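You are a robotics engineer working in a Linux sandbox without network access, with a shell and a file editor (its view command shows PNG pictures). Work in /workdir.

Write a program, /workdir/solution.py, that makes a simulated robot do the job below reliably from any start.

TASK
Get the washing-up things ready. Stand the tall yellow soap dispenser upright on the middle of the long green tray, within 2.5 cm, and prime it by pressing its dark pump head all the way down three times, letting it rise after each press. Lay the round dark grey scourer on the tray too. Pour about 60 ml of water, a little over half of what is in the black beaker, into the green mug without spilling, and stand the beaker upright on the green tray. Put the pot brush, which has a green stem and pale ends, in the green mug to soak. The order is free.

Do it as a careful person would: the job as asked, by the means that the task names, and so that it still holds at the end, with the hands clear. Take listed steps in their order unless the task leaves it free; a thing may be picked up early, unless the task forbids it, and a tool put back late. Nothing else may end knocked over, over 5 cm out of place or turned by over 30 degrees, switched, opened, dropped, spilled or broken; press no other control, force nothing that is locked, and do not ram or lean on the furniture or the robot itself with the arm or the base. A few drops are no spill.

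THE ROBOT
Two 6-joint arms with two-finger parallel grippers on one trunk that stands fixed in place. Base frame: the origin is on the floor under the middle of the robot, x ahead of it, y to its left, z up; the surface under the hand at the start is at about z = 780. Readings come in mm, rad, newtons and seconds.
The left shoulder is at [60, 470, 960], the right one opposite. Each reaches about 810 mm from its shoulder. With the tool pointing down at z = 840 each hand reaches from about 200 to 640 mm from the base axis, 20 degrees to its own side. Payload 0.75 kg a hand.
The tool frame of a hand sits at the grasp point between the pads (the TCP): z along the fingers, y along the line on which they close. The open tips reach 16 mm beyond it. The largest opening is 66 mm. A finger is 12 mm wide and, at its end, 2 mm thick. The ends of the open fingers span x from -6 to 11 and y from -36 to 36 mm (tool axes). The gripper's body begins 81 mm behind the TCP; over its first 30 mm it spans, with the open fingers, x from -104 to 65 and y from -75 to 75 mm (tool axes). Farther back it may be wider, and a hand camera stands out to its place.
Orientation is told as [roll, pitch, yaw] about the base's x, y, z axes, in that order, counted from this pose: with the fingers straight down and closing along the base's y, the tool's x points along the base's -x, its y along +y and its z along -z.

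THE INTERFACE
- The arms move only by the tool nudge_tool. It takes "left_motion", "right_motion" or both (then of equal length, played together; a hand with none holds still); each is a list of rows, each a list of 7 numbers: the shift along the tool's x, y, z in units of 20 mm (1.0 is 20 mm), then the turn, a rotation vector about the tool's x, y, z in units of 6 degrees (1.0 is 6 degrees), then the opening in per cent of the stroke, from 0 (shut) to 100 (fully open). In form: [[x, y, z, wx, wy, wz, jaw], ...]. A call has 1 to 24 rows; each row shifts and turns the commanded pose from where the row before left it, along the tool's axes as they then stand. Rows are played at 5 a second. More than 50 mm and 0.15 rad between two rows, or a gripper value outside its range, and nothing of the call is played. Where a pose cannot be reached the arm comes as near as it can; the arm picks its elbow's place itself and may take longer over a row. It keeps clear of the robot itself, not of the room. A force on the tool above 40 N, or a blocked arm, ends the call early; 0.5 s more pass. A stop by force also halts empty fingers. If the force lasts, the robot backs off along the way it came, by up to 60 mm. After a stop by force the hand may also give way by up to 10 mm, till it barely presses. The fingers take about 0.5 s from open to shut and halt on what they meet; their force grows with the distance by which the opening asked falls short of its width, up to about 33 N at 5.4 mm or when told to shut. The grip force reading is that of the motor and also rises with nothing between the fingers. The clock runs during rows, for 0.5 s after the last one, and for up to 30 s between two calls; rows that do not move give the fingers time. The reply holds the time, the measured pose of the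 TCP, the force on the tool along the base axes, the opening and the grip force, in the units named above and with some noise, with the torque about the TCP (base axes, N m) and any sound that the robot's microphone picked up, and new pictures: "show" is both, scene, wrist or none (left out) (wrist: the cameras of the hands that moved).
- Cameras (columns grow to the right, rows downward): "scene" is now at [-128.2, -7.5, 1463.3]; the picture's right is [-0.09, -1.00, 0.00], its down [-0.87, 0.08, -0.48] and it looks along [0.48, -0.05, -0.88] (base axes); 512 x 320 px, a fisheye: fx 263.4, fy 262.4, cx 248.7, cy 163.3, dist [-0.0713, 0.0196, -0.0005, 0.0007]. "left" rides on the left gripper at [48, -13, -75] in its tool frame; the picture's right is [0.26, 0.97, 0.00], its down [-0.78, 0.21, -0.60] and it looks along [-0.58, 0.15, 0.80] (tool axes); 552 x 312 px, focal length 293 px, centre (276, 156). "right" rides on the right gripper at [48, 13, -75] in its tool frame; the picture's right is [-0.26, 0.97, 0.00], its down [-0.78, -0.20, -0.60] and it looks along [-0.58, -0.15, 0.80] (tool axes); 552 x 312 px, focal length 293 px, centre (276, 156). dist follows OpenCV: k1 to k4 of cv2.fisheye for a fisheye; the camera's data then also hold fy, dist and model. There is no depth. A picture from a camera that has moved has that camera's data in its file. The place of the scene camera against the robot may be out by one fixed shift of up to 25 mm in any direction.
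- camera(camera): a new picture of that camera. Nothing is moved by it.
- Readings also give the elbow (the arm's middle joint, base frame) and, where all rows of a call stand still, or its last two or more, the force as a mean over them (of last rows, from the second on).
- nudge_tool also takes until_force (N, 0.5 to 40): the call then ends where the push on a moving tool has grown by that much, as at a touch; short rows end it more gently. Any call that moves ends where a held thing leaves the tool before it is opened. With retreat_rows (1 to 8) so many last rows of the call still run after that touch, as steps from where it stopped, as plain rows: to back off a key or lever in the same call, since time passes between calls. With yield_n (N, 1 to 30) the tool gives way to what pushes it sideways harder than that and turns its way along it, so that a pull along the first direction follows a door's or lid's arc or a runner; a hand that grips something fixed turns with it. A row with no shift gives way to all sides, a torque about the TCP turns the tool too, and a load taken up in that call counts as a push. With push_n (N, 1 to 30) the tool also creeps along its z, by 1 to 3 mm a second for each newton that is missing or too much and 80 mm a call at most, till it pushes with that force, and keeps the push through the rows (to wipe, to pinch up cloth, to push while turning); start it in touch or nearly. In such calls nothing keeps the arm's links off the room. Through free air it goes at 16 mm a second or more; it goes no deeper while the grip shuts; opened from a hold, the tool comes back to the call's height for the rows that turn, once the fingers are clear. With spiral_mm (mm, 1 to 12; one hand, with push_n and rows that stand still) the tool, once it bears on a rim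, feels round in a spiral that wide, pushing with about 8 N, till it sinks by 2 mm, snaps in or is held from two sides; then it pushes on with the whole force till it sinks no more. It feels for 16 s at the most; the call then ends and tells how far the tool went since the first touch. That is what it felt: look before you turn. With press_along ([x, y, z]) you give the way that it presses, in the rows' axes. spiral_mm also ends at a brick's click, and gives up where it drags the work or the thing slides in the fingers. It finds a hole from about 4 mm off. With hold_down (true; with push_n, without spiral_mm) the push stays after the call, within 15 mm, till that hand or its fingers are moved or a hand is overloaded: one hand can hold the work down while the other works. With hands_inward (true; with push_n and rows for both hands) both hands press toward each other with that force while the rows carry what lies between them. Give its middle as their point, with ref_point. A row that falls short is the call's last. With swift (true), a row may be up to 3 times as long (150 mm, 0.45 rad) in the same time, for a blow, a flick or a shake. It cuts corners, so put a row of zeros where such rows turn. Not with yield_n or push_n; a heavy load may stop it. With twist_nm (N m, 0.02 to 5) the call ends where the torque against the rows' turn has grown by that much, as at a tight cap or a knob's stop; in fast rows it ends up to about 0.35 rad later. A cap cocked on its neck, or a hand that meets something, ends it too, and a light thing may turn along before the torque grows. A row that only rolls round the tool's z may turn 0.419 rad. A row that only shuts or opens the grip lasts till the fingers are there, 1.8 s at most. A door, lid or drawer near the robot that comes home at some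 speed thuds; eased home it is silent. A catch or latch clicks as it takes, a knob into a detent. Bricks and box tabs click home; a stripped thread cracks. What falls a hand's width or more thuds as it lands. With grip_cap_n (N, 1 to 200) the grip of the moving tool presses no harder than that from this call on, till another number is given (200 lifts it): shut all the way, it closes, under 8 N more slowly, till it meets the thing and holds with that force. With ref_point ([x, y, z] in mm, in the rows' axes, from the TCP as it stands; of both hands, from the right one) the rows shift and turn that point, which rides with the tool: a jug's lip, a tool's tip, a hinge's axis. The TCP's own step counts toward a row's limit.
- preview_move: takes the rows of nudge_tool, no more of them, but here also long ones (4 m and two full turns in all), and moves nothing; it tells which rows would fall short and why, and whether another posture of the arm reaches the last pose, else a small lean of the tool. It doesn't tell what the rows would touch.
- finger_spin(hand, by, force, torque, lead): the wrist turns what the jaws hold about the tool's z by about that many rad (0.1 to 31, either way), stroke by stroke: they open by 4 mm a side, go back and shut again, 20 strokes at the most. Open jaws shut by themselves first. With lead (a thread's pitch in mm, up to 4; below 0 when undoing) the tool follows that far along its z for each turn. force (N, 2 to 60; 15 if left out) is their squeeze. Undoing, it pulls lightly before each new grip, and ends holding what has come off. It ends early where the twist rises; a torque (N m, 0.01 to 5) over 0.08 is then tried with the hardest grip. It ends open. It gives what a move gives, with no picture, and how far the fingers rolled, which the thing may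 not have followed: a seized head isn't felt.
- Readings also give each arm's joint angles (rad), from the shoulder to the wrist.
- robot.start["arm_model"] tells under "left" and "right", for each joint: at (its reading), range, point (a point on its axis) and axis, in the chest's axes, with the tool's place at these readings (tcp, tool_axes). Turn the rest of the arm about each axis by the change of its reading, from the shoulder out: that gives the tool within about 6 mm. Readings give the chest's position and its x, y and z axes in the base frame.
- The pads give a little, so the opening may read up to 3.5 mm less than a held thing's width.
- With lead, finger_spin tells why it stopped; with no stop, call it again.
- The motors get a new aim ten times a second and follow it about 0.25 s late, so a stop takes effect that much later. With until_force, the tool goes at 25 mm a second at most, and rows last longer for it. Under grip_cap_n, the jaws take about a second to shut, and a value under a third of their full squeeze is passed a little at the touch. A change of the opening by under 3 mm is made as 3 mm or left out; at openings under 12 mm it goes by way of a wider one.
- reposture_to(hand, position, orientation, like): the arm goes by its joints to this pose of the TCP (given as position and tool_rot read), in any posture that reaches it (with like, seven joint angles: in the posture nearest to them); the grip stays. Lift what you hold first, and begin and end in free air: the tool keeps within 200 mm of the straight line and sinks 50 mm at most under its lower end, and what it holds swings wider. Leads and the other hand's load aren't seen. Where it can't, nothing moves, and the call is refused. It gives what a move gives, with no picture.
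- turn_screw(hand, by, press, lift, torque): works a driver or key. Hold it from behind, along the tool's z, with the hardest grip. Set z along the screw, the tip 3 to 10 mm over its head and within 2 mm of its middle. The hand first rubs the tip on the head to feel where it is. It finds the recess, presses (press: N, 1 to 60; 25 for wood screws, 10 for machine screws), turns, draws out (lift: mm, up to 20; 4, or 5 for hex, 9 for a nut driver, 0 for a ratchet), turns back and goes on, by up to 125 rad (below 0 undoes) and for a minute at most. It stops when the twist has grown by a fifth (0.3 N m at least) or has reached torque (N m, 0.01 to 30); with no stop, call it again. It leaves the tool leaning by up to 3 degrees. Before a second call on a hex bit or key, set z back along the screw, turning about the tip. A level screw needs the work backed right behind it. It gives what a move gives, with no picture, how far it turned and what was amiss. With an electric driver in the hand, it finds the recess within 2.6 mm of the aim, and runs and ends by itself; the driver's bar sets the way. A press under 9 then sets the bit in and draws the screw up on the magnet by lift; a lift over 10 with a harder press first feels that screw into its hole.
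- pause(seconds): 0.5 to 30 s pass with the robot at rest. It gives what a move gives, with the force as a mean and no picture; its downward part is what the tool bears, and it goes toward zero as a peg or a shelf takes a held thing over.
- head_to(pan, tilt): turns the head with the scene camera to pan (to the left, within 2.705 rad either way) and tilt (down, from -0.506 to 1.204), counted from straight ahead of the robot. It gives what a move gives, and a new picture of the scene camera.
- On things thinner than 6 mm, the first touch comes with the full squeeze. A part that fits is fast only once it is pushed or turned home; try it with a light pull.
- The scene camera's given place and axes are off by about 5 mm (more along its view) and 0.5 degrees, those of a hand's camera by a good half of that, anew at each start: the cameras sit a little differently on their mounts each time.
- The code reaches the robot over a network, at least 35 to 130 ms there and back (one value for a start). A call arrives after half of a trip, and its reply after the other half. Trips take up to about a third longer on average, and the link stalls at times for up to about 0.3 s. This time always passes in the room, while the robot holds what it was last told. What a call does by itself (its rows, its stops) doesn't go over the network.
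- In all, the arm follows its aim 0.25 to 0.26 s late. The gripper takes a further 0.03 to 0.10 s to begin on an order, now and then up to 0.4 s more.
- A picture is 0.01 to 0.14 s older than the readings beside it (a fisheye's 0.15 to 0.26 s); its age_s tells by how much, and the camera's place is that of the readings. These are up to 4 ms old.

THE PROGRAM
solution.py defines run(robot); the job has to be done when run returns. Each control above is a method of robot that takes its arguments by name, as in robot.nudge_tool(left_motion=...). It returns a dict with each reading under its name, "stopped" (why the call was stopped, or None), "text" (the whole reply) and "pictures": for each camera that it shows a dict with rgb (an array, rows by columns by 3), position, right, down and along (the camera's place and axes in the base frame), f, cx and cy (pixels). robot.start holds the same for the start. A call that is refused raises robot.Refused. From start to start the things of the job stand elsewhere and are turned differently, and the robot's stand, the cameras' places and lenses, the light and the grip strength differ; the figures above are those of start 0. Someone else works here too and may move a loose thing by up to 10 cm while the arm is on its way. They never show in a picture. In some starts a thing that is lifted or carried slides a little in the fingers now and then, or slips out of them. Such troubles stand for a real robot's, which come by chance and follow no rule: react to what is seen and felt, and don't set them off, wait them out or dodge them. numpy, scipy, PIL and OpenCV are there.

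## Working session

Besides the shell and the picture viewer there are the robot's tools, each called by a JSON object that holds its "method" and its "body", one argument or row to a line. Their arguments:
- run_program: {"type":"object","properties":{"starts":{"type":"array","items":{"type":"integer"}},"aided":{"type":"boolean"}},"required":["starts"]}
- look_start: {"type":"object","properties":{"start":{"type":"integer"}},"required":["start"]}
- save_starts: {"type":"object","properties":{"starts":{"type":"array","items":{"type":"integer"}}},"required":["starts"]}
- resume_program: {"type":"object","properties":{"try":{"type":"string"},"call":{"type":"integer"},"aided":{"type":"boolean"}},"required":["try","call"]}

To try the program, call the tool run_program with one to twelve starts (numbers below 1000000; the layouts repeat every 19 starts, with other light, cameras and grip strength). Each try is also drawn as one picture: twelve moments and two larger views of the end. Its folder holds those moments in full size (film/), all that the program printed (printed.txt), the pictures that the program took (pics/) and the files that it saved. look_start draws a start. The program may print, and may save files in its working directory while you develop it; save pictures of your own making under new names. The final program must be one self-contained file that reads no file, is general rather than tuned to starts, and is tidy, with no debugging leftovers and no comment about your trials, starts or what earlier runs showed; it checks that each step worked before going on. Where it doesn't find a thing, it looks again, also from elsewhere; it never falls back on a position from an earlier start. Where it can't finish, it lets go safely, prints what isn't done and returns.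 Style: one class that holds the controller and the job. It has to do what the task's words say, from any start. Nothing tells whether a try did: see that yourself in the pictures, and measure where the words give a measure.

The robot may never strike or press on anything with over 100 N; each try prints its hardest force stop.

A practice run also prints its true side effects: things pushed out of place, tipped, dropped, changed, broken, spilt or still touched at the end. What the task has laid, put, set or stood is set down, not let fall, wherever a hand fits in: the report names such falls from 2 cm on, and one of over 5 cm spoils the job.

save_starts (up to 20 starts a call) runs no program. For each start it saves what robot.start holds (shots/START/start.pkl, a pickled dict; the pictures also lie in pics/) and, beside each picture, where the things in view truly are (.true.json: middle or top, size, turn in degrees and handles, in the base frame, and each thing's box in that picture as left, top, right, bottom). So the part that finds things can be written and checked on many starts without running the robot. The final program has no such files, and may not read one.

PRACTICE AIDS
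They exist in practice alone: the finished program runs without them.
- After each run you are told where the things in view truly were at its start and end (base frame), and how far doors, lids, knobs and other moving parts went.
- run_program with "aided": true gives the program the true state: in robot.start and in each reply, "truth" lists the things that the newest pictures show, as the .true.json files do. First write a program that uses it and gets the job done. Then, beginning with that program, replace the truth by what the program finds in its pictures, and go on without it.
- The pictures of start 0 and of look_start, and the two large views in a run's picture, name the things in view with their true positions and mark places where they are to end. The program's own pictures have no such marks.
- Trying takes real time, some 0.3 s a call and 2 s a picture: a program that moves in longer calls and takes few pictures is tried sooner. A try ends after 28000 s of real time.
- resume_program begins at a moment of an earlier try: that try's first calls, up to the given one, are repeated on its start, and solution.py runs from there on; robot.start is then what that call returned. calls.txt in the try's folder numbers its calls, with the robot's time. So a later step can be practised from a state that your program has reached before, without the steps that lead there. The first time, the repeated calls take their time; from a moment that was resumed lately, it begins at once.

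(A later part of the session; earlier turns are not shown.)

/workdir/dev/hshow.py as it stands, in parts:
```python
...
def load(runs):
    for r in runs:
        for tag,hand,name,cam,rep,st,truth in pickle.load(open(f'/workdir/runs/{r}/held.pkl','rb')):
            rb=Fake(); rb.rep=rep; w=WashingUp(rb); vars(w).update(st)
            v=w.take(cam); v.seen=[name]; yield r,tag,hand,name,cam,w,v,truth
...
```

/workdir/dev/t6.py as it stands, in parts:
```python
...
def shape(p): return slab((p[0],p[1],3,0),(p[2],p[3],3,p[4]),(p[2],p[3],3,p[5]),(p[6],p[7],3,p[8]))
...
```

View /workdir/runs/066_start50/film.png

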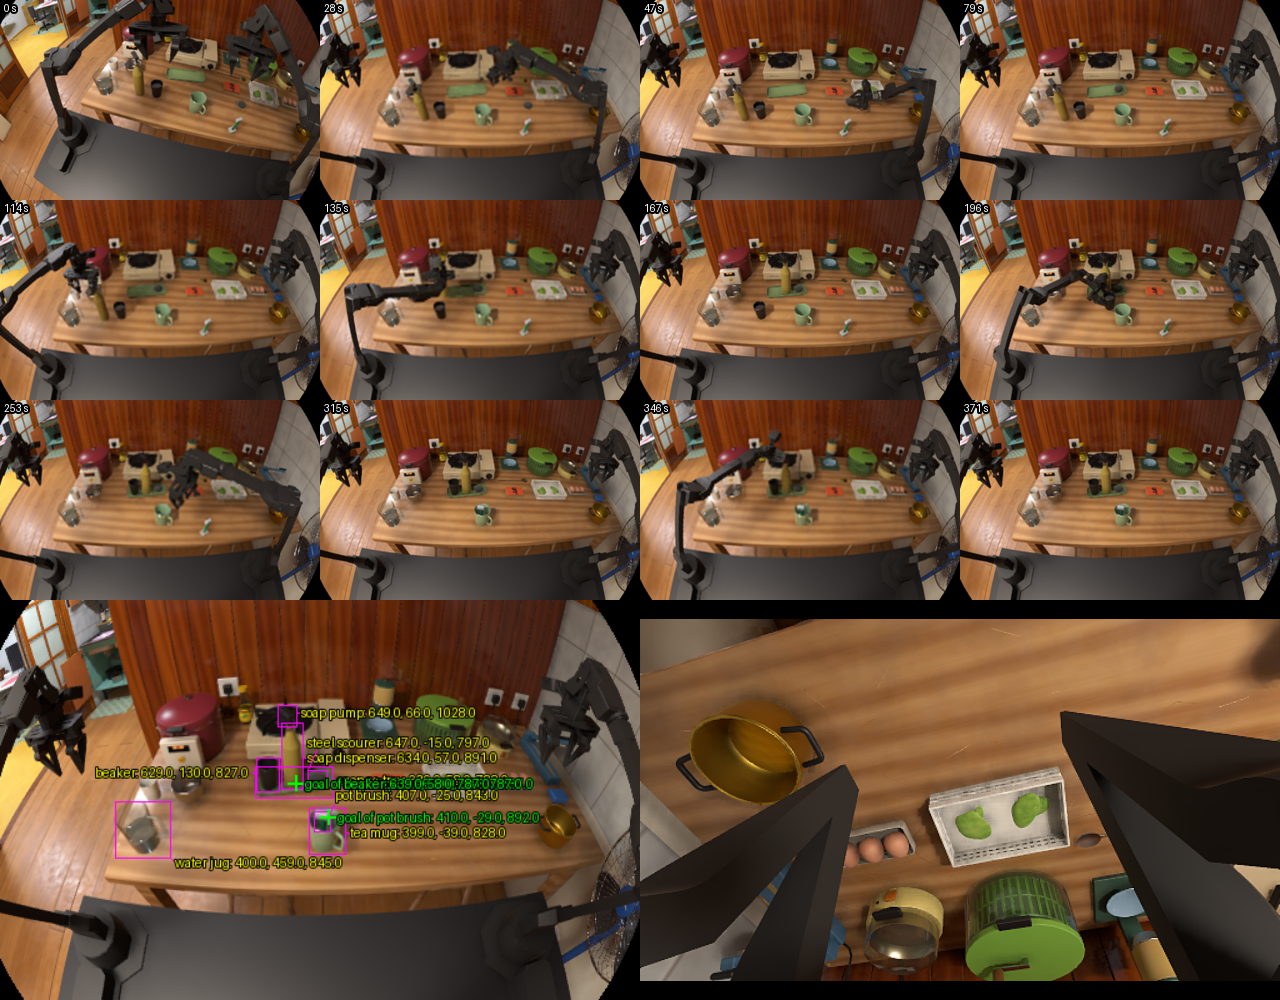

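{"method": "run_program", "body": {
  "starts": [53,54,55,56,57,58,59,60,61,62,63,64],
  "aided": true
}}

```text
start 53: the program ran to its end; ended at 330 s after 218 calls; force stops 0; side effects: none; picture: runs/067_start53/film.png
truly, at the start (base frame, mm): soap dispenser middle [528.0, 331.0, 887.0], turned -101.0 degrees; sponge tray middle [608.0, 22.0, 788.0], turned -75.0 degrees; soap pump middle [511.0, 334.0, 1024.0], slid to -0.0 (shut 0.0, open 14.0); steel scourer middle [528.0, -202.0, 793.0], turned 24.0 degrees; beaker middle [400.0, 95.0, 823.0], turned -150.0 degrees; tea mug middle [422.0, -26.0, 828.0], turned -95.0 degrees; pot brush middle [363.0, -130.0, 839.0], turned -74.0 degrees; floor fan vanes middle [12.0, -736.0, 990.0], turned to 0.0 degrees (shut 0.0, open 180.0)
truly, at the end (base frame, mm): soap dispenser middle [607.0, 21.0, 891.0], turned -135.0 degrees; sponge tray middle [609.0, 23.0, 788.0], turned -75.0 degrees; soap pump middle [595.0, 33.0, 1028.0], slid to -0.0 (shut 0.0, open 14.0); steel scourer middle [632.0, -47.0, 797.0], turned 6.0 degrees; beaker middle [585.0, 96.0, 827.0], turned -113.0 degrees; tea mug middle [422.0, -26.0, 828.0], turned -95.0 degrees; pot brush middle [420.0, -9.0, 843.0], turned -63.0 degrees; water jug middle [400.0, 510.0, 845.0], turned -90.0 degrees; floor fan vanes middle [12.0, -736.0, 990.0], turned to 0.0 degrees (shut 0.0, open 180.0)
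truly, parts that move: soap pump slides from 0 (shut) to 14 (open) mm: -0 at the start, -0 to 14 on the way, -0 at the end; floor fan vanes turns from 0 (shut) to 180 (open) degrees: 0 at the start, 0 to 0 on the way, 0 at the end; rice cooker cook key slides from 0 (shut) to 2 (open) mm: -0 at the start, -0 to -0 on the way, -0 at the end; table stove knob turns from 0 (shut) to 150 (open) degrees: 0 at the start, 0 to 0 on the way, 0 at the end; cartridge cover turns from 0 (shut) to 115 (open) degrees: -0 at the start, -0 to -0 on the way, -0 at the end; cartridge lock lever slides from 0 (shut) to 28 (open) mm: 27.7 at the start, 27.7 to 27.7 on the way, 27.7 at the end; sesame mill crank turns from 0 (shut) to 360 (open) degrees: -0 at the start, -0 to -0 on the way, -0 at the end; rice cooker lid turns from 0 (shut) to 100 (open) degrees: -0 at the start, -0 to -0 on the way, -0 at the end
All is done.
scoR disL beaL beaker 111.4ml mug 61.7ml bruL calls 218 t 330 cpu 24

start 54: the program ran to its end; ended at 340 s after 227 calls; force stops 0; side effects: none; picture: runs/067_start54/film.png
truly, at the start (base frame, mm): soap dispenser middle [488.0, 276.0, 887.0], turned -60.0 degrees; sponge tray middle [534.0, 25.0, 788.0], turned -118.0 degrees; soap pump middle [473.0, 267.0, 1024.0], slid to -0.0 (shut 0.0, open 14.0); steel scourer middle [465.0, -319.0, 793.0], turned -103.0 degrees; beaker middle [370.0, 154.0, 823.0], turned 103.0 degrees; tea mug middle [344.0, 0.0, 828.0], turned -107.0 degrees; pot brush middle [386.0, -209.0, 839.0], turned -37.0 degrees
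truly, at the end (base frame, mm): soap dispenser middle [540.0, 25.0, 891.0], turned -79.0 degrees; sponge tray middle [534.0, 25.0, 788.0], turned -118.0 degrees; soap pump middle [523.0, 21.0, 1028.0], slid to -0.0 (shut 0.0, open 14.0); steel scourer middle [502.0, -34.0, 797.0], turned -78.0 degrees; beaker middle [571.0, 101.0, 827.0], turned 100.0 degrees; tea mug middle [344.0, 0.0, 828.0], turned -107.0 degrees; pot brush middle [350.0, 16.0, 843.0], turned 36.0 degrees; water jug middle [350.0, 460.0, 845.0], turned -90.0 degrees; rice measure middle [540.0, 520.0, 815.0], turned -90.0 degrees
truly, parts that move: soap pump slides from 0 (shut) to 14 (open) mm: -0 at the start, -0 to 14 on the way, -0 at the end; cartridge lock lever slides from 0 (shut) to 28 (open) mm: 27.7 at the start, 27.7 to 27.7 on the way, 27.7 at the end; rice cooker cook key slides from 0 (shut) to 2 (open) mm: -0 at the start, -0 to -0 on the way, -0 at the end; table stove knob turns from 0 (shut) to 150 (open) degrees: 0 at the start, 0 to 0 on the way, 0 at the end; cartridge cover turns from 0 (shut) to 115 (open) degrees: -0 at the start, -0 to -0 on the way, -0 at the end; rice cooker lid turns from 0 (shut) to 100 (open) degrees: -0 at the start, -0 to -0 on the way, -0 at the end
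All is done.
beaL beaker 113.6ml mug 57.3ml bruR scoR disL calls 227 t 340 cpu 26

start 55: the program ran to its end; ended at 354 s after 231 calls; force stops 0; side effects: none; picture: runs/067_start55/film.png
truly, at the start (base frame, mm): soap dispenser middle [543.0, 267.0, 887.0], turned 36.0 degrees; sponge tray middle [601.0, 18.0, 788.0], turned -74.0 degrees; soap pump middle [553.0, 253.0, 1024.0], slid to -0.0 (shut 0.0, open 14.0); steel scourer middle [479.0, -250.0, 793.0], turned 84.0 degrees; beaker middle [326.0, 77.0, 823.0], turned -94.0 degrees; tea mug middle [338.0, -89.0, 828.0], turned 168.0 degrees; pot brush middle [396.0, -325.0, 839.0], turned 108.0 degrees; water jug middle [400.0, 460.0, 845.0], turned -90.0 degrees
truly, at the end (base frame, mm): soap dispenser middle [597.0, 13.0, 891.0], turned 18.0 degrees; sponge tray middle [601.0, 18.0, 788.0], turned -74.0 degrees; soap pump middle [603.0, -3.0, 1028.0], slid to -0.0 (shut 0.0, open 14.0); steel scourer middle [618.0, -47.0, 797.0], turned 52.0 degrees; beaker middle [578.0, 92.0, 827.0], turned -62.0 degrees; tea mug middle [338.0, -89.0, 828.0], turned 168.0 degrees; pot brush middle [350.0, -90.0, 843.0], turned 52.0 degrees; water jug middle [400.0, 460.0, 845.0], turned -90.0 degrees
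truly, parts that move: soap pump slides from 0 (shut) to 14 (open) mm: -0 at the start, -0 to 14 on the way, -0 at the end; cartridge lock lever slides from 0 (shut) to 28 (open) mm: 27.7 at the start, 27.7 to 27.7 on the way, 27.7 at the end; table stove knob turns from 0 (shut) to 150 (open) degrees: 0 at the start, 0 to 0 on the way, 0 at the end; rice cooker cook key slides from 0 (shut) to 2 (open) mm: -0 at the start, -0 to -0 on the way, -0 at the end; rice cooker lid turns from 0 (shut) to 100 (open) degrees: -0 at the start, -0 to -0 on the way, -0 at the end; cartridge cover turns from 0 (shut) to 115 (open) degrees: -0 at the start, -0 to -0 on the way, -0 at the end
Trying again: the scourer is no longer where it was.
All is done.
disL beaL beaker 112.8ml mug 58.4ml bruR scoR moved:sco@147:84 scoR calls 231 t 354 cpu 30

start 56: the program ran to its end; ended at 325 s after 229 calls; force stops 0; side effects: spilled 6 ml or g; something was spilt; picture: runs/067_start56/film.png
truly, at the start (base frame, mm): soap dispenser middle [428.0, 267.0, 887.0], turned -37.0 degrees; sponge tray middle [597.0, 23.0, 788.0], turned 107.0 degrees; soap pump middle [418.0, 253.0, 1024.0], slid to -0.0 (shut 0.0, open 14.0); steel scourer middle [479.0, -219.0, 793.0], turned 1.0 degrees; beaker middle [316.0, 43.0, 823.0], turned -27.0 degrees; tea mug middle [432.0, -30.0, 828.0], turned -91.0 degrees; pot brush middle [552.0, -208.0, 839.0], turned 66.0 degrees
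truly, at the end (base frame, mm): soap dispenser middle [593.0, 24.0, 891.0], turned -61.0 degrees; sponge tray middle [597.0, 23.0, 788.0], turned 107.0 degrees; soap pump middle [577.0, 15.0, 1028.0], slid to -0.0 (shut 0.0, open 14.0); steel scourer middle [621.0, -46.0, 797.0], turned -18.0 degrees; beaker middle [573.0, 98.0, 827.0], turned -16.0 degrees; tea mug middle [431.0, -28.0, 828.0], turned -90.0 degrees; pot brush middle [429.0, -12.0, 843.0], turned 63.0 degrees; water jug middle [400.0, 459.0, 845.0], turned -90.0 degrees
truly, parts that move: soap pump slides from 0 (shut) to 14 (open) mm: -0 at the start, -0 to 14 on the way, -0 at the end; cartridge lock lever slides from 0 (shut) to 28 (open) mm: 27.7 at the start, 27.7 to 27.7 on the way, 27.7 at the end; rice cooker cook key slides from 0 (shut) to 2 (open) mm: -0 at the start, -0 to -0 on the way, -0 at the end; table stove knob turns from 0 (shut) to 150 (open) degrees: 0 at the start, 0 to 0 on the way, 0 at the end; cartridge cover turns from 0 (shut) to 115 (open) degrees: -0 at the start, -0 to -0 on the way, -0 at the end; rice cooker lid turns from 0 (shut) to 100 (open) degrees: -0 at the start, -0 to -0 on the way, -0 at the end
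All is done.
beaL beaker 112.0ml mug 59.3ml bruR scoR disL calls 229 t 325 cpu 25

start 57: the program ran to its end; ended at 305 s after 219 calls; force stops 0; side effects: none; picture: runs/067_start57/film.png
truly, at the start (base frame, mm): soap dispenser middle [476.0, 229.0, 887.0], turned 54.0 degrees; sponge tray middle [587.0, 39.0, 788.0], turned -96.0 degrees; soap pump middle [490.0, 219.0, 1024.0], slid to -0.0 (shut 0.0, open 14.0); steel scourer middle [471.0, -138.0, 793.0], turned 129.0 degrees; beaker middle [431.0, 49.0, 823.0], turned -144.0 degrees; tea mug middle [306.0, -39.0, 828.0], turned 158.0 degrees; pot brush middle [238.0, -229.0, 839.0], turned -111.0 degrees; water jug middle [350.0, 510.0, 845.0], turned -90.0 degrees; rice measure middle [540.0, 570.0, 815.0], turned -90.0 degrees; steel rice bowl middle [545.0, 435.0, 808.0], turned -90.0 degrees; small pot middle [350.0, -750.0, 818.0], turned -90.0 degrees
truly, at the end (base frame, mm): soap dispenser middle [582.0, 36.0, 891.0], turned 44.0 degrees; sponge tray middle [586.0, 39.0, 788.0], turned -96.0 degrees; soap pump middle [594.0, 23.0, 1028.0], slid to -0.0 (shut 0.0, open 14.0); steel scourer middle [571.0, -34.0, 797.0], turned 118.0 degrees; beaker middle [595.0, 109.0, 827.0], turned -117.0 degrees; tea mug middle [306.0, -39.0, 828.0], turned 158.0 degrees; pot brush middle [322.0, -41.0, 843.0], turned -120.0 degrees; water jug middle [350.0, 510.0, 845.0], turned -90.0 degrees
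truly, parts that move: soap pump slides from 0 (shut) to 14 (open) mm: -0 at the start, -0 to 14 on the way, -0 at the end; table stove knob turns from 0 (shut) to 150 (open) degrees: 0 at the start, 0 to 0 on the way, 0 at the end; cartridge lock lever slides from 0 (shut) to 28 (open) mm: 27.7 at the start, 27.7 to 27.7 on the way, 27.7 at the end; cartridge cover turns from 0 (shut) to 115 (open) degrees: -0 at the start, -0 to -0 on the way, -0 at the end; sesame mill crank turns from 0 (shut) to 360 (open) degrees: -0 at the start, -0 to -0 on the way, -0 at the end; rice cooker cook key slides from 0 (shut) to 2 (open) mm: -0 at the start, -0 to -0 on the way, -0 at the end; rice cooker lid turns from 0 (shut) to 100 (open) degrees: -0 at the start, -0 to -0 on the way, -0 at the end
All is done.
scoR disL beaL beaker 111.7ml mug 58.6ml bruR calls 219 t 305 cpu 25

start 58: the program ran to its end; ended at 309 s after 211 calls; force stops 0; side effects: none; picture: runs/067_start58/film.png
truly, at the start (base frame, mm): soap dispenser middle [534.0, 292.0, 887.0], turned -13.0 degrees; sponge tray middle [613.0, 61.0, 788.0], turned 80.0 degrees; soap pump middle [530.0, 275.0, 1024.0], slid to -0.0 (shut 0.0, open 14.0); steel scourer middle [538.0, -259.0, 793.0], turned 155.0 degrees; beaker middle [483.0, 196.0, 823.0], turned -26.0 degrees; tea mug middle [390.0, 22.0, 828.0], turned 136.0 degrees; pot brush middle [412.0, -193.0, 839.0], turned 36.0 degrees; floor fan vanes middle [62.0, -736.0, 990.0], turned to 0.0 degrees (shut 0.0, open 180.0)
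truly, at the end (base frame, mm): soap dispenser middle [608.0, 59.0, 891.0], turned -30.0 degrees; sponge tray middle [613.0, 61.0, 788.0], turned 80.0 degrees; soap pump middle [600.0, 44.0, 1028.0], slid to -0.0 (shut 0.0, open 14.0); steel scourer middle [601.0, -10.0, 797.0], turned 146.0 degrees; beaker middle [626.0, 135.0, 827.0], turned -7.0 degrees; tea mug middle [390.0, 22.0, 828.0], turned 136.0 degrees; pot brush middle [399.0, 14.0, 843.0], turned 53.0 degrees; water jug middle [450.0, 510.0, 845.0], turned -90.0 degrees; floor fan vanes middle [62.0, -736.0, 990.0], turned to 0.0 degrees (shut 0.0, open 180.0)
truly, parts that move: soap pump slides from 0 (shut) to 14 (open) mm: -0 at the start, -0 to 14 on the way, -0 at the end; floor fan vanes turns from 0 (shut) to 180 (open) degrees: 0 at the start, 0 to 0 on the way, 0 at the end; cartridge lock lever slides from 0 (shut) to 28 (open) mm: 27.7 at the start, 27.7 to 27.7 on the way, 27.7 at the end; table stove knob turns from 0 (shut) to 150 (open) degrees: 0 at the start, 0 to 0 on the way, 0 at the end; rice cooker cook key slides from 0 (shut) to 2 (open) mm: -0 at the start, -0 to -0 on the way, -0 at the end; rice cooker lid turns from 0 (shut) to 100 (open) degrees: -0 at the start, -0 to -0 on the way, -0 at the end; cartridge cover turns from 0 (shut) to 115 (open) degrees: -0 at the start, -0 to -0 on the way, -0 at the end
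All is done.
disL beaL beaker 112.1ml mug 58.0ml bruR scoR calls 211 t 309 cpu 27

start 59: the program ran to its end; ended at 312 s after 219 calls; force stops 0; side effects: none; picture: runs/067_start59/film.png
truly, at the start (base frame, mm): soap dispenser middle [421.0, 154.0, 887.0], turned 80.0 degrees; sponge tray middle [550.0, -9.0, 788.0], turned 86.0 degrees; soap pump middle [438.0, 151.0, 1024.0], slid to -0.0 (shut 0.0, open 14.0); steel scourer middle [463.0, -291.0, 793.0], turned 89.0 degrees; beaker middle [410.0, 256.0, 823.0], turned -70.0 degrees; tea mug middle [319.0, 13.0, 828.0], turned -152.0 degrees; pot brush middle [394.0, -124.0, 839.0], turned 177.0 degrees
truly, at the end (base frame, mm): soap dispenser middle [546.0, -8.0, 891.0], turned 88.0 degrees; sponge tray middle [552.0, -8.0, 788.0], turned 86.0 degrees; soap pump middle [564.0, -9.0, 1028.0], slid to -0.0 (shut 0.0, open 14.0); steel scourer middle [547.0, -81.0, 797.0], turned 81.0 degrees; beaker middle [552.0, 65.0, 827.0], turned -29.0 degrees; tea mug middle [319.0, 13.0, 828.0], turned -152.0 degrees; pot brush middle [335.0, 23.0, 843.0], turned -143.0 degrees; water jug middle [350.0, 460.0, 845.0], turned -90.0 degrees
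truly, parts that move: soap pump slides from 0 (shut) to 14 (open) mm: -0 at the start, -0 to 14 on the way, -0 at the end; table stove knob turns from 0 (shut) to 150 (open) degrees: 0 at the start, 0 to 0 on the way, 0 at the end; cartridge lock lever slides from 0 (shut) to 28 (open) mm: 27.7 at the start, 27.7 to 27.7 on the way, 27.7 at the end; cartridge cover turns from 0 (shut) to 115 (open) degrees: -0 at the start, -0 to -0 on the way, -0 at the end; rice cooker cook key slides from 0 (shut) to 2 (open) mm: -0 at the start, -0 to -0 on the way, -0 at the end; sesame mill crank turns from 0 (shut) to 360 (open) degrees: -0 at the start, -0 to -0 on the way, -0 at the end; rice cooker lid turns from 0 (shut) to 100 (open) degrees: -0 at the start, -0 to -0 on the way, -0 at the end
All is done.
scoR disL beaL beaker 111.2ml mug 64.0ml bruR calls 219 t 312 cpu 25

start 60: the program ran to its end; ended at 319 s after 218 calls; force stops 0; side effects: none; picture: runs/067_start60/film.png
truly, at the start (base frame, mm): soap dispenser middle [565.0, 284.0, 887.0], turned 19.0 degrees; sponge tray middle [630.0, 60.0, 788.0], turned 79.0 degrees; soap pump middle [571.0, 268.0, 1024.0], slid to -0.0 (shut 0.0, open 14.0); steel scourer middle [490.0, -185.0, 793.0], turned -165.0 degrees; beaker middle [348.0, 230.0, 823.0], turned -21.0 degrees; tea mug middle [334.0, 21.0, 828.0], turned 146.0 degrees; pot brush middle [304.0, -181.0, 839.0], turned -110.0 degrees; floor fan vanes middle [12.0, -686.0, 990.0], turned to 0.0 degrees (shut 0.0, open 180.0); small pot middle [400.0, -700.0, 818.0], turned -90.0 degrees
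truly, at the end (base frame, mm): soap dispenser middle [627.0, 61.0, 891.0], turned 3.0 degrees; sponge tray middle [628.0, 60.0, 788.0], turned 79.0 degrees; soap pump middle [628.0, 44.0, 1028.0], slid to -0.0 (shut 0.0, open 14.0); steel scourer middle [611.0, -8.0, 797.0], turned 178.0 degrees; beaker middle [646.0, 136.0, 827.0], turned -36.0 degrees; tea mug middle [334.0, 21.0, 828.0], turned 146.0 degrees; pot brush middle [345.0, 17.0, 843.0], turned -109.0 degrees; water jug middle [400.0, 560.0, 845.0], turned -90.0 degrees; floor fan vanes middle [12.0, -686.0, 990.0], turned to 0.0 degrees (shut 0.0, open 180.0)
truly, parts that move: soap pump slides from 0 (shut) to 14 (open) mm: -0 at the start, -0 to 14 on the way, -0 at the end; floor fan vanes turns from 0 (shut) to 180 (open) degrees: 0 at the start, 0 to 0 on the way, 0 at the end; cartridge lock lever slides from 0 (shut) to 28 (open) mm: 27.7 at the start, 27.7 to 27.7 on the way, 27.7 at the end; table stove knob turns from 0 (shut) to 150 (open) degrees: 0 at the start, 0 to 0 on the way, 0 at the end; rice cooker cook key slides from 0 (shut) to 2 (open) mm: -0 at the start, -0 to -0 on the way, -0 at the end; cartridge cover turns from 0 (shut) to 115 (open) degrees: -0 at the start, -0 to -0 on the way, -0 at the end; rice cooker lid turns from 0 (shut) to 100 (open) degrees: -0 at the start, -0 to -0 on the way, -0 at the end; sesame mill crank turns from 0 (shut) to 360 (open) degrees: -0 at the start, -0 to -0 on the way, -0 at the end
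All is done.
beaL beaker 112.4ml mug 55.5ml bruR scoR disL calls 218 t 319 cpu 25

start 61: the program ran to its end; ended at 543 s after 338 calls; force stops 0; side effects: spilled 6 ml or g; soap tray was pushed out of place; something was spilt; picture: runs/067_start61/film.png
truly, at the start (base frame, mm): soap dispenser middle [534.0, 330.0, 887.0], turned -63.0 degrees; sponge tray middle [635.0, 58.0, 788.0], turned 76.0 degrees; soap pump middle [518.0, 322.0, 1024.0], slid to -0.0 (shut 0.0, open 14.0); steel scourer middle [533.0, -248.0, 793.0], turned -135.0 degrees; beaker middle [376.0, 106.0, 823.0], turned -91.0 degrees; tea mug middle [449.0, -15.0, 828.0], turned -159.0 degrees; pot brush middle [459.0, -135.0, 839.0], turned 164.0 degrees; floor fan vanes middle [12.0, -736.0, 990.0], turned to 0.0 degrees (shut 0.0, open 180.0)
truly, at the end (base frame, mm): soap dispenser middle [542.0, 92.0, 891.0], turned -88.0 degrees; sponge tray middle [551.0, 98.0, 788.0], turned 86.0 degrees; soap pump middle [525.0, 92.0, 1028.0], slid to -0.0 (shut 0.0, open 14.0); steel scourer middle [556.0, 178.0, 797.0], turned -151.0 degrees; beaker middle [376.0, 106.0, 823.0], turned -91.0 degrees; tea mug middle [449.0, -15.0, 828.0], turned -159.0 degrees; pot brush middle [467.0, -9.0, 843.0], turned -155.0 degrees; water jug middle [400.0, 510.0, 845.0], turned -90.0 degrees; floor fan vanes middle [12.0, -736.0, 990.0], turned to 0.0 degrees (shut 0.0, open 180.0)
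truly, parts that move: soap pump slides from 0 (shut) to 14 (open) mm: -0 at the start, -0 to 14 on the way, -0 at the end; floor fan vanes turns from 0 (shut) to 180 (open) degrees: 0 at the start, 0 to 0 on the way, 0 at the end; cartridge lock lever slides from 0 (shut) to 28 (open) mm: 27.7 at the start, 27.7 to 27.7 on the way, 27.7 at the end; table stove knob turns from 0 (shut) to 150 (open) degrees: 0 at the start, 0 to 0 on the way, 0 at the end; rice cooker cook key slides from 0 (shut) to 2 (open) mm: -0 at the start, -0 to -0 on the way, -0 at the end; rice cooker lid turns from 0 (shut) to 100 (open) degrees: -0 at the start, -0 to -0 on the way, -0 at the end; cartridge cover turns from 0 (shut) to 115 (open) degrees: -0 at the start, -0 to -0 on the way, -0 at the end; sesame mill crank turns from 0 (shut) to 360 (open) degrees: -0 at the start, -0 to -0 on the way, -0 at the end
Trying again: the dispenser has slid in the fingers.
Trying again: the scourer cannot be taken as planned.
Trying again: the scourer cannot be taken as planned.
Trying again: the scourer cannot be taken as planned.
Trying again: the scourer cannot be taken as planned.
Trying again: the scourer cannot be taken as planned.
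Trying again: the beaker cannot be taken as planned.
Trying again: the beaker cannot be taken as planned.
Trying again: the beaker cannot be taken as planned.
Trying again: the beaker cannot be taken as planned.
Trying again: the beaker cannot be taken as planned.
Trying again: the beaker cannot be taken as planned.
Not done: the beaker is not in its place; the mug holds about 0 ml.
disL slid:dis@29:27 slid:dis@30:25 regrip:dis@39:10 moved:dis@52:40 moved:tra@52:10 moved:dis@53:178 moved:tra@53:84 disL scoR scoR scoR scoR scoR scoR beaR beaker 112.9ml beaR beaker 113.3ml scoL beaR beaker 112.2ml beaR beaker 113.2ml beaR beaker 112.8ml beaR beaker 113.0ml bruR calls 338 t 543 cpu 69

start 62: the program ran to its end; ended at 331 s after 223 calls; force stops 0; side effects: none; picture: runs/067_start62/film.png
truly, at the start (base frame, mm): soap dispenser middle [403.0, 175.0, 887.0], turned 6.0 degrees; sponge tray middle [554.0, -5.0, 788.0], turned 95.0 degrees; soap pump middle [405.0, 158.0, 1024.0], slid to -0.0 (shut 0.0, open 14.0); steel scourer middle [486.0, -334.0, 793.0], turned -69.0 degrees; beaker middle [414.0, 62.0, 823.0], turned -56.0 degrees; tea mug middle [292.0, -113.0, 828.0], turned -59.0 degrees; pot brush middle [391.0, -152.0, 839.0], turned -151.0 degrees; water jug middle [350.0, 410.0, 845.0], turned -90.0 degrees; rice measure middle [540.0, 470.0, 815.0], turned -90.0 degrees
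truly, at the end (base frame, mm): soap dispenser middle [550.0, -6.0, 891.0], turned 15.0 degrees; sponge tray middle [555.0, -4.0, 788.0], turned 95.0 degrees; soap pump middle [554.0, -23.0, 1028.0], slid to -0.0 (shut 0.0, open 14.0); steel scourer middle [561.0, -77.0, 797.0], turned -61.0 degrees; beaker middle [547.0, 68.0, 827.0], turned -23.0 degrees; tea mug middle [292.0, -113.0, 828.0], turned -59.0 degrees; pot brush middle [286.0, -99.0, 843.0], turned -120.0 degrees; water jug middle [350.0, 410.0, 845.0], turned -90.0 degrees; rice measure middle [540.0, 470.0, 815.0], turned -90.0 degrees
truly, parts that move: soap pump slides from 0 (shut) to 14 (open) mm: -0 at the start, -0 to 14 on the way, -0 at the end; table stove knob turns from 0 (shut) to 150 (open) degrees: 0 at the start, 0 to 0 on the way, 0 at the end; cartridge lock lever slides from 0 (shut) to 28 (open) mm: 27.7 at the start, 27.7 to 27.7 on the way, 27.7 at the end; cartridge cover turns from 0 (shut) to 115 (open) degrees: -0 at the start, -0 to -0 on the way, -0 at the end; rice cooker cook key slides from 0 (shut) to 2 (open) mm: -0 at the start, -0 to -0 on the way, -0 at the end; rice cooker lid turns from 0 (shut) to 100 (open) degrees: -0 at the start, -0 to -0 on the way, -0 at the end
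All is done.
scoR disL beaL beaker 112.3ml mug 60.4ml bruR calls 223 t 331 cpu 26

start 63: the program ran to its end; ended at 337 s after 222 calls; force stops 0; side effects: none; picture: runs/067_start63/film.png
truly, at the start (base frame, mm): soap dispenser middle [538.0, 203.0, 887.0], turned 102.0 degrees; sponge tray middle [604.0, -16.0, 788.0], turned -122.0 degrees; soap pump middle [555.0, 207.0, 1024.0], slid to -0.0 (shut 0.0, open 14.0); steel scourer middle [515.0, -206.0, 793.0], turned -158.0 degrees; beaker middle [305.0, 133.0, 823.0], turned -55.0 degrees; tea mug middle [415.0, 42.0, 828.0], turned -74.0 degrees; pot brush middle [403.0, -257.0, 839.0], turned 153.0 degrees
truly, at the end (base frame, mm): soap dispenser middle [599.0, -20.0, 891.0], turned 99.0 degrees; sponge tray middle [604.0, -16.0, 788.0], turned -122.0 degrees; soap pump middle [616.0, -17.0, 1028.0], slid to -0.0 (shut 0.0, open 14.0); steel scourer middle [564.0, -78.0, 797.0], turned -163.0 degrees; beaker middle [642.0, 50.0, 827.0], turned -56.0 degrees; tea mug middle [415.0, 42.0, 828.0], turned -74.0 degrees; pot brush middle [415.0, 58.0, 843.0], turned -161.0 degrees; water jug middle [400.0, 460.0, 845.0], turned -90.0 degrees
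truly, parts that move: soap pump slides from 0 (shut) to 14 (open) mm: -0 at the start, -0 to 14 on the way, -0 at the end; cartridge lock lever slides from 0 (shut) to 28 (open) mm: 27.7 at the start, 27.7 to 27.7 on the way, 27.7 at the end; table stove knob turns from 0 (shut) to 150 (open) degrees: 0 at the start, 0 to 0 on the way, 0 at the end; cartridge cover turns from 0 (shut) to 115 (open) degrees: -0 at the start, -0 to -0 on the way, -0 at the end; rice cooker cook key slides from 0 (shut) to 2 (open) mm: -0 at the start, -0 to -0 on the way, -0 at the end; rice cooker lid turns from 0 (shut) to 100 (open) degrees: -0 at the start, -0 to -0 on the way, -0 at the end; sesame mill crank turns from 0 (shut) to 360 (open) degrees: -0 at the start, -0 to -0 on the way, -0 at the end
All is done.
beaL beaker 113.0ml mug 56.1ml bruR regrip:bru@86:14 slid:bru@87:10 scoR disL slid:dis@157:9 calls 222 t 336 cpu 26

start 64: the program ran to its end; ended at 383 s after 260 calls; force stops 0; side effects: none; picture: runs/067_start64/film.png
truly, at the start (base frame, mm): soap dispenser middle [364.0, 129.0, 887.0], turned 9.0 degrees; sponge tray middle [588.0, -122.0, 788.0], turned -80.0 degrees; soap pump middle [367.0, 112.0, 1024.0], slid to -0.0 (shut 0.0, open 14.0); steel scourer middle [391.0, -460.0, 793.0], turned -166.0 degrees; beaker middle [358.0, -63.0, 823.0], turned -65.0 degrees; tea mug middle [315.0, -167.0, 828.0], turned 166.0 degrees; pot brush middle [321.0, -351.0, 839.0], turned -102.0 degrees; water jug middle [350.0, 309.0, 845.0], turned -90.0 degrees
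truly, at the end (base frame, mm): soap dispenser middle [586.0, -115.0, 891.0], turned -26.0 degrees; sponge tray middle [590.0, -120.0, 788.0], turned -80.0 degrees; soap pump middle [579.0, -130.0, 1028.0], slid to -0.0 (shut 0.0, open 14.0); steel scourer middle [600.0, -185.0, 797.0], turned -152.0 degrees; beaker middle [577.0, -42.0, 827.0], turned -31.0 degrees; tea mug middle [315.0, -167.0, 828.0], turned 166.0 degrees; pot brush middle [328.0, -170.0, 843.0], turned -132.0 degrees; water jug middle [350.0, 309.0, 845.0], turned -90.0 degrees
truly, parts that move: soap pump slides from 0 (shut) to 14 (open) mm: -0 at the start, -0 to 14 on the way, -0 at the end; table stove knob turns from 0 (shut) to 150 (open) degrees: 0 at the start, 0 to 0 on the way, 0 at the end; cartridge lock lever slides from 0 (shut) to 28 (open) mm: 27.7 at the start, 27.7 to 27.7 on the way, 27.7 at the end; cartridge cover turns from 0 (shut) to 115 (open) degrees: -0 at the start, -0 to -0 on the way, -0 at the end; rice cooker lid turns from 0 (shut) to 100 (open) degrees: -0 at the start, -0 to -0 on the way, -0 at the end
All is done.
scoR beaR beaker 110.7ml mug 60.1ml bruR disL disR calls 260 t 383 cpu 31
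```

```bash
cd /workdir; ls runs/067_start56/film; python - <<'EOF'
import glob,pickle,numpy as np
DEG=np.pi/180
for d in sorted(glob.glob('/workdir/runs/0[2-6][0-9]_start*')):
    try: calls,pics=pickle.load(open(d+'/log.pkl','rb'))
    except Exception: continue
    T={}
    for k,kw,r in calls:
        for t in r.get('truth',[]): T[t['name']]=t
    log=open(d+'/log.txt').read()
    if log.count('PRESS')<3 or 'soap pump' not in T: continue
    c=np.array(T['soap dispenser']['centre'][:2]); p=np.array(T['soap pump']['centre'][:2]); tr=np.array(T['sponge tray']['centre'][:2]); y=T['sponge tray']['yaw']*DEG
    a=(T['soap dispenser']['yaw']-90)*DEG; u=np.array([np.cos(a),np.sin(a)])
    R=np.array([[np.cos(y),np.sin(y)],[-np.sin(y),np.cos(y)]])
    tip=R@(c+44*u-tr)
    if abs(tip[1])>40: print(d[-11:],'tip along %.0f across %.0f'%tuple(np.abs(tip)),'dir %.0f'%((a/DEG+180)%360-180),'presses',log.count('PRESS'))
EOF
```

```text
00_0s.png
01_28s.png
02_43s.png
03_68s.png
04_89s.png
05_125s.png
06_143s.png
07_183s.png
08_211s.png
09_266s.png
10_298s.png
11_325s.png
021_start11 tip along 4 across 50 dir 178 presses 3
023_start10 tip along 13 across 45 dir 174 presses 3
023_start15 tip along 30 across 43 dir 158 presses 3
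024_start10 tip along 1 across 48 dir -174 presses 3
024_start11 tip along 6 across 47 dir 178 presses 3
024_start18 tip along 28 across 43 dir -127 presses 3
041_start27 tip along 17 across 42 dir -153 presses 3
041_start30 tip along 4 across 44 dir 177 presses 3
054_start21 tip along 16 across 42 dir -25 presses 3
054_start23 tip along 18 across 50 dir -180 presses 3
054_start29 tip along 16 across 41 dir 164 presses 3
055_start40 tip along 0 across 41 dir -1 presses 3
066_start46 tip along 18 across 43 dir -154 presses 3
066_start48 tip along 1 across 52 dir -175 presses 3
066_start49 tip along 17 across 50 dir -171 presses 3
067_start56 tip along 7 across 47 dir -151 presses 3
067_start61 tip along 11 across 52 dir -178 presses 3
```

```bash
cd /workdir && python - <<'EOF'
import cv2,glob,numpy as np
ims=[]
for r in ('067_start56','067_start61','066_start48','066_start49','024_start11','054_start23'):
    f=sorted(glob.glob(f'runs/{r}/film/*.png'))[-1]; im=cv2.imread(f); h,w=im.shape[:2]
    c=im[int(h*.36):int(h*.70),int(w*.33):int(w*.63)]; c=cv2.resize(c,(600,420),interpolation=cv2.INTER_CUBIC); cv2.putText(c,r,(3,14),0,.5,(255,255,0)); ims.append(c)
print(h,w)
cv2.imwrite('m0.png',np.vstack([np.hstack(ims[i:i+2]) for i in range(0,6,2)]))
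EOF
grep -A14 "PRIME" runs/067_start56/log.txt | cut -c1-170 | head -8;  grep "sink" runs/067_start56/log.txt runs/066_start48/log.txt runs/067_start61/log.txt| cut -c1-200 | grep "z  F"
```

```text
400 640
184 PRIME
184 EXAMINE left dispenser
185  glide l 1 at [ 446.  114. 1077.] miss [ 2.8  3.8 -3.4] q [42. 23. 57.  1. 82.  6.] w 65.8
186 look left tra 0.93/0.4 dis 0.75/0.9 mug!0.67/0.2 bea 0.79/0.9 sco 0.97/0.6  | bru[2.1 4.3]
187  jaw l 0 0.0
188  glide l 1 at [ 581.   32. 1086.] miss [-0.2  2.6  1.7] q [ 35.  34.  51.  23.  40. -24.] w 0.0
188 CONFIRM left
189 look scene tra 0.94/0.4 dis 0.74/0.9 mug 0.86/0.8 bea 0.81/0.9 bru 0.82/0.6 sco 0.81/0.9  | bru[2.1 4.3]
runs/067_start56/log.txt:202  sink [9.7, 2.9, 5.1, 4.3, 0.3, 0.5, 0.3, 0.2] drift [  4.3   0.7 -23.3] z  F [11.4, -6.7, 22.4]
runs/067_start56/log.txt:212  sink [6.2, 4.3, 5.5, 6.0, 0.3, 0.2, 0.3, 0.1] drift [  1.7  -2.7 -22.8] z  F [13.7, -8.8, 21.7]
runs/067_start56/log.txt:225  sink [8.9, 4.8, 4.3, 5.2, 0.2, 0.1, 0.3, 0.4, 0.3] drift [  3.4  -1.1 -24.3] z  F [15.9, -9.9, 23.2]
runs/066_start48/log.txt:192  sink [8.0, 5.9, 3.2, 4.8, 3.3, 1.0, 0.4, 0.2, 0.2] drift [  4.5   1.5 -27.1] z  F [15.3, 9.3, 23.1]
runs/066_start48/log.txt:203  sink [8.7, 4.4, 3.9, 4.8, 3.7, 2.5, 0.6, 0.2, 0.1] drift [  2.8   2.8 -28.9] z  F [15.9, 8.5, 22.9]
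runs/066_start48/log.txt:214  sink [8.4, 4.8, 4.4, 3.9, 3.4, 1.4, 0.4, 0.2, 0.5] drift [  4.8   1.5 -27.4] z  F [17.8, 10.2, 24.6]
runs/067_start61/log.txt:311  sink [7.6, 7.4, 4.0, 4.5, 2.8, 0.1, 0.1, 0.2, 0.2] drift [  5.2  -4.2 -26.9] z  F [18.7, -10.1, 31.5]
runs/067_start61/log.txt:322  sink [5.7, 8.4, 4.7, 7.9, 1.2, 0.8, 0.3, 0.1, -0.1] drift [  2.7  -5.5 -29. ] z  F [19.9, -9.7, 33.1]
runs/067_start61/log.txt:334  sink [8.0, 5.2, 4.8, 4.5, 4.1, 0.4, 0.1, 0.0, 0.2] drift [  3.3  -3.8 -27.3] z  F [14.1, -5.8, 30.2]
```

View /workdir/m0.png

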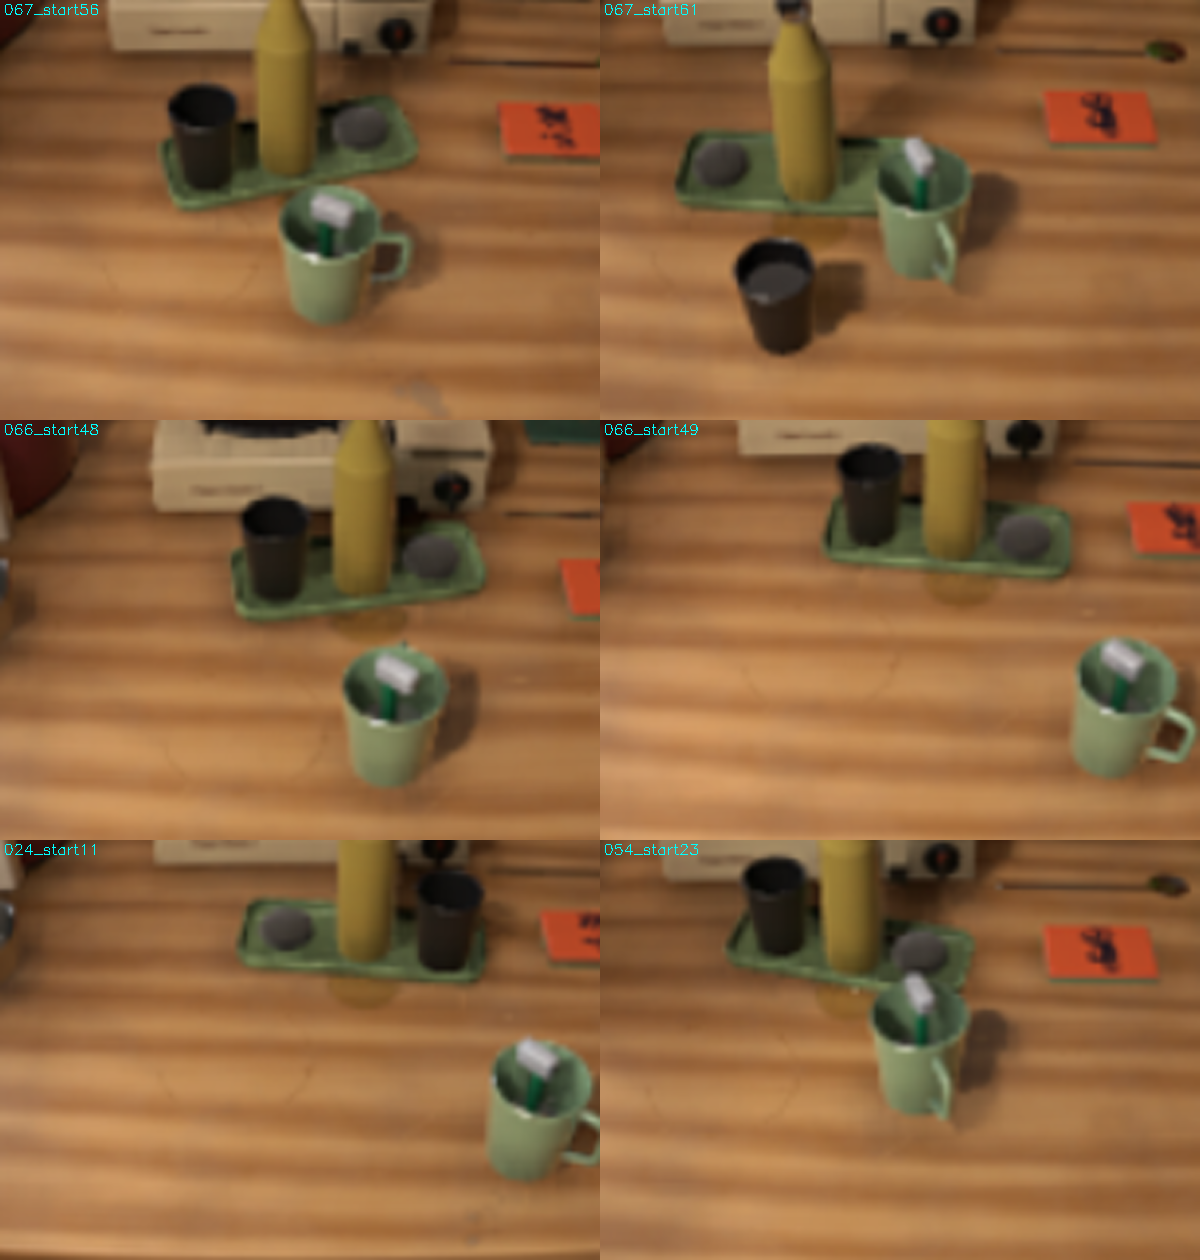

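```bash
cd /workdir; cat > dev/soap.py <<'EOF'
import glob,pickle,sys,cv2,numpy as np
DEG=np.pi/180; R=[]
for pat in sys.argv[1:]:
  for d in sorted(glob.glob('/workdir/runs/'+pat)):
    calls,pics=pickle.load(open(d+'/log.pkl','rb')); T={}
    for k,kw,r in calls:
        for t in r.get('truth',[]): T[t['name']]=t
    if 'soap pump' not in T: continue
    c=np.array(T['soap dispenser']['centre'][:2]); tr=np.array(T['sponge tray']['centre'][:2]); y=T['sponge tray']['yaw']*DEG
    a=(T['soap dispenser']['yaw']-90)*DEG; u=np.array([np.cos(a),np.sin(a)]); ax=np.array([np.cos(y),np.sin(y)]); ax*=np.sign(ax@(T['steel scourer']['centre'][:2]-tr)); n=np.array([-ax[1],ax[0]]); n*=np.sign(n[0])
    R.append((d,(c+44*u-tr)@ax,(c+44*u-tr)@n,(c-tr)@n))
for r in sorted(R,key=lambda r:np.arctan2(r[2],r[1])): print('%s(%.0f,%.0f|%.0f)'%(r[0][-11:].replace('start',''),*r[1:]),end=' ')
EOF
python dev/soap.py '05[45]*' '06[67]*'
```

```text
066_47(-38,-11|-6) 054_28(-44,-14|-9) 067_53(-37,-24|-2) 055_32(-31,-38|-8) 066_51(-29,-38|-8) 055_34(-24,-34|2) 054_29(-16,-41|-1) 067_61(-11,-52|-9) 066_48(-1,-52|-8) 067_56(7,-47|-4) 066_49(17,-50|-7) 054_23(18,-50|-8) 066_46(18,-43|-2) 055_37(25,-39|-4) 055_42(28,-36|1) 055_35(27,-33|0) 067_54(25,-29|5) 067_64(30,-29|-3) 066_45(35,-27|0) 067_58(44,-20|-5) 054_20(43,-19|-4) 055_39(46,-17|-2) 055_36(49,-4|-5) 067_55(48,-4|-5) 055_41(46,2|-8) 067_62(45,2|-5) 066_43(43,4|-4) 067_60(42,9|-1) 055_38(41,25|-1) 067_57(32,30|-4) 054_19(32,30|-3) 054_21(16,42|1) 055_40(-0,41|-3) 067_59(-1,38|-6) 066_50(-17,35|-5) 066_52(-24,33|-4) 067_63(-23,31|-2) 054_31(-25,33|-4) 066_44(-27,28|-4) 054_33(-36,24|-0) 
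```

```bash
cd /workdir && cat > dev/ends.py <<'EOF'
import cv2,glob,sys,numpy as np
ims=[]
for r in sys.argv[1:]:
    r=r.replace('_','_start') if 'start' not in r else r
    f=sorted(glob.glob(f'/workdir/runs/{r}/film/*.png'))[-1]; im=cv2.imread(f); h,w=im.shape[:2]
    c=im[int(h*.39):int(h*.65),int(w*.35):int(w*.62)]; c=cv2.resize(c,(420,253),interpolation=cv2.INTER_CUBIC); cv2.putText(c,r,(3,14),0,.5,(255,255,0)); ims.append(c)
while len(ims)%3: ims.append(0*ims[0])
cv2.imwrite('/workdir/m0.png',np.vstack([np.hstack(ims[i:i+3]) for i in range(0,len(ims),3)]))
EOF
python dev/ends.py 066_47 067_53 066_51 055_34 054_29 066_46 055_37 055_42 055_35 067_58 067_55 066_43
```

```text
(no output)
```

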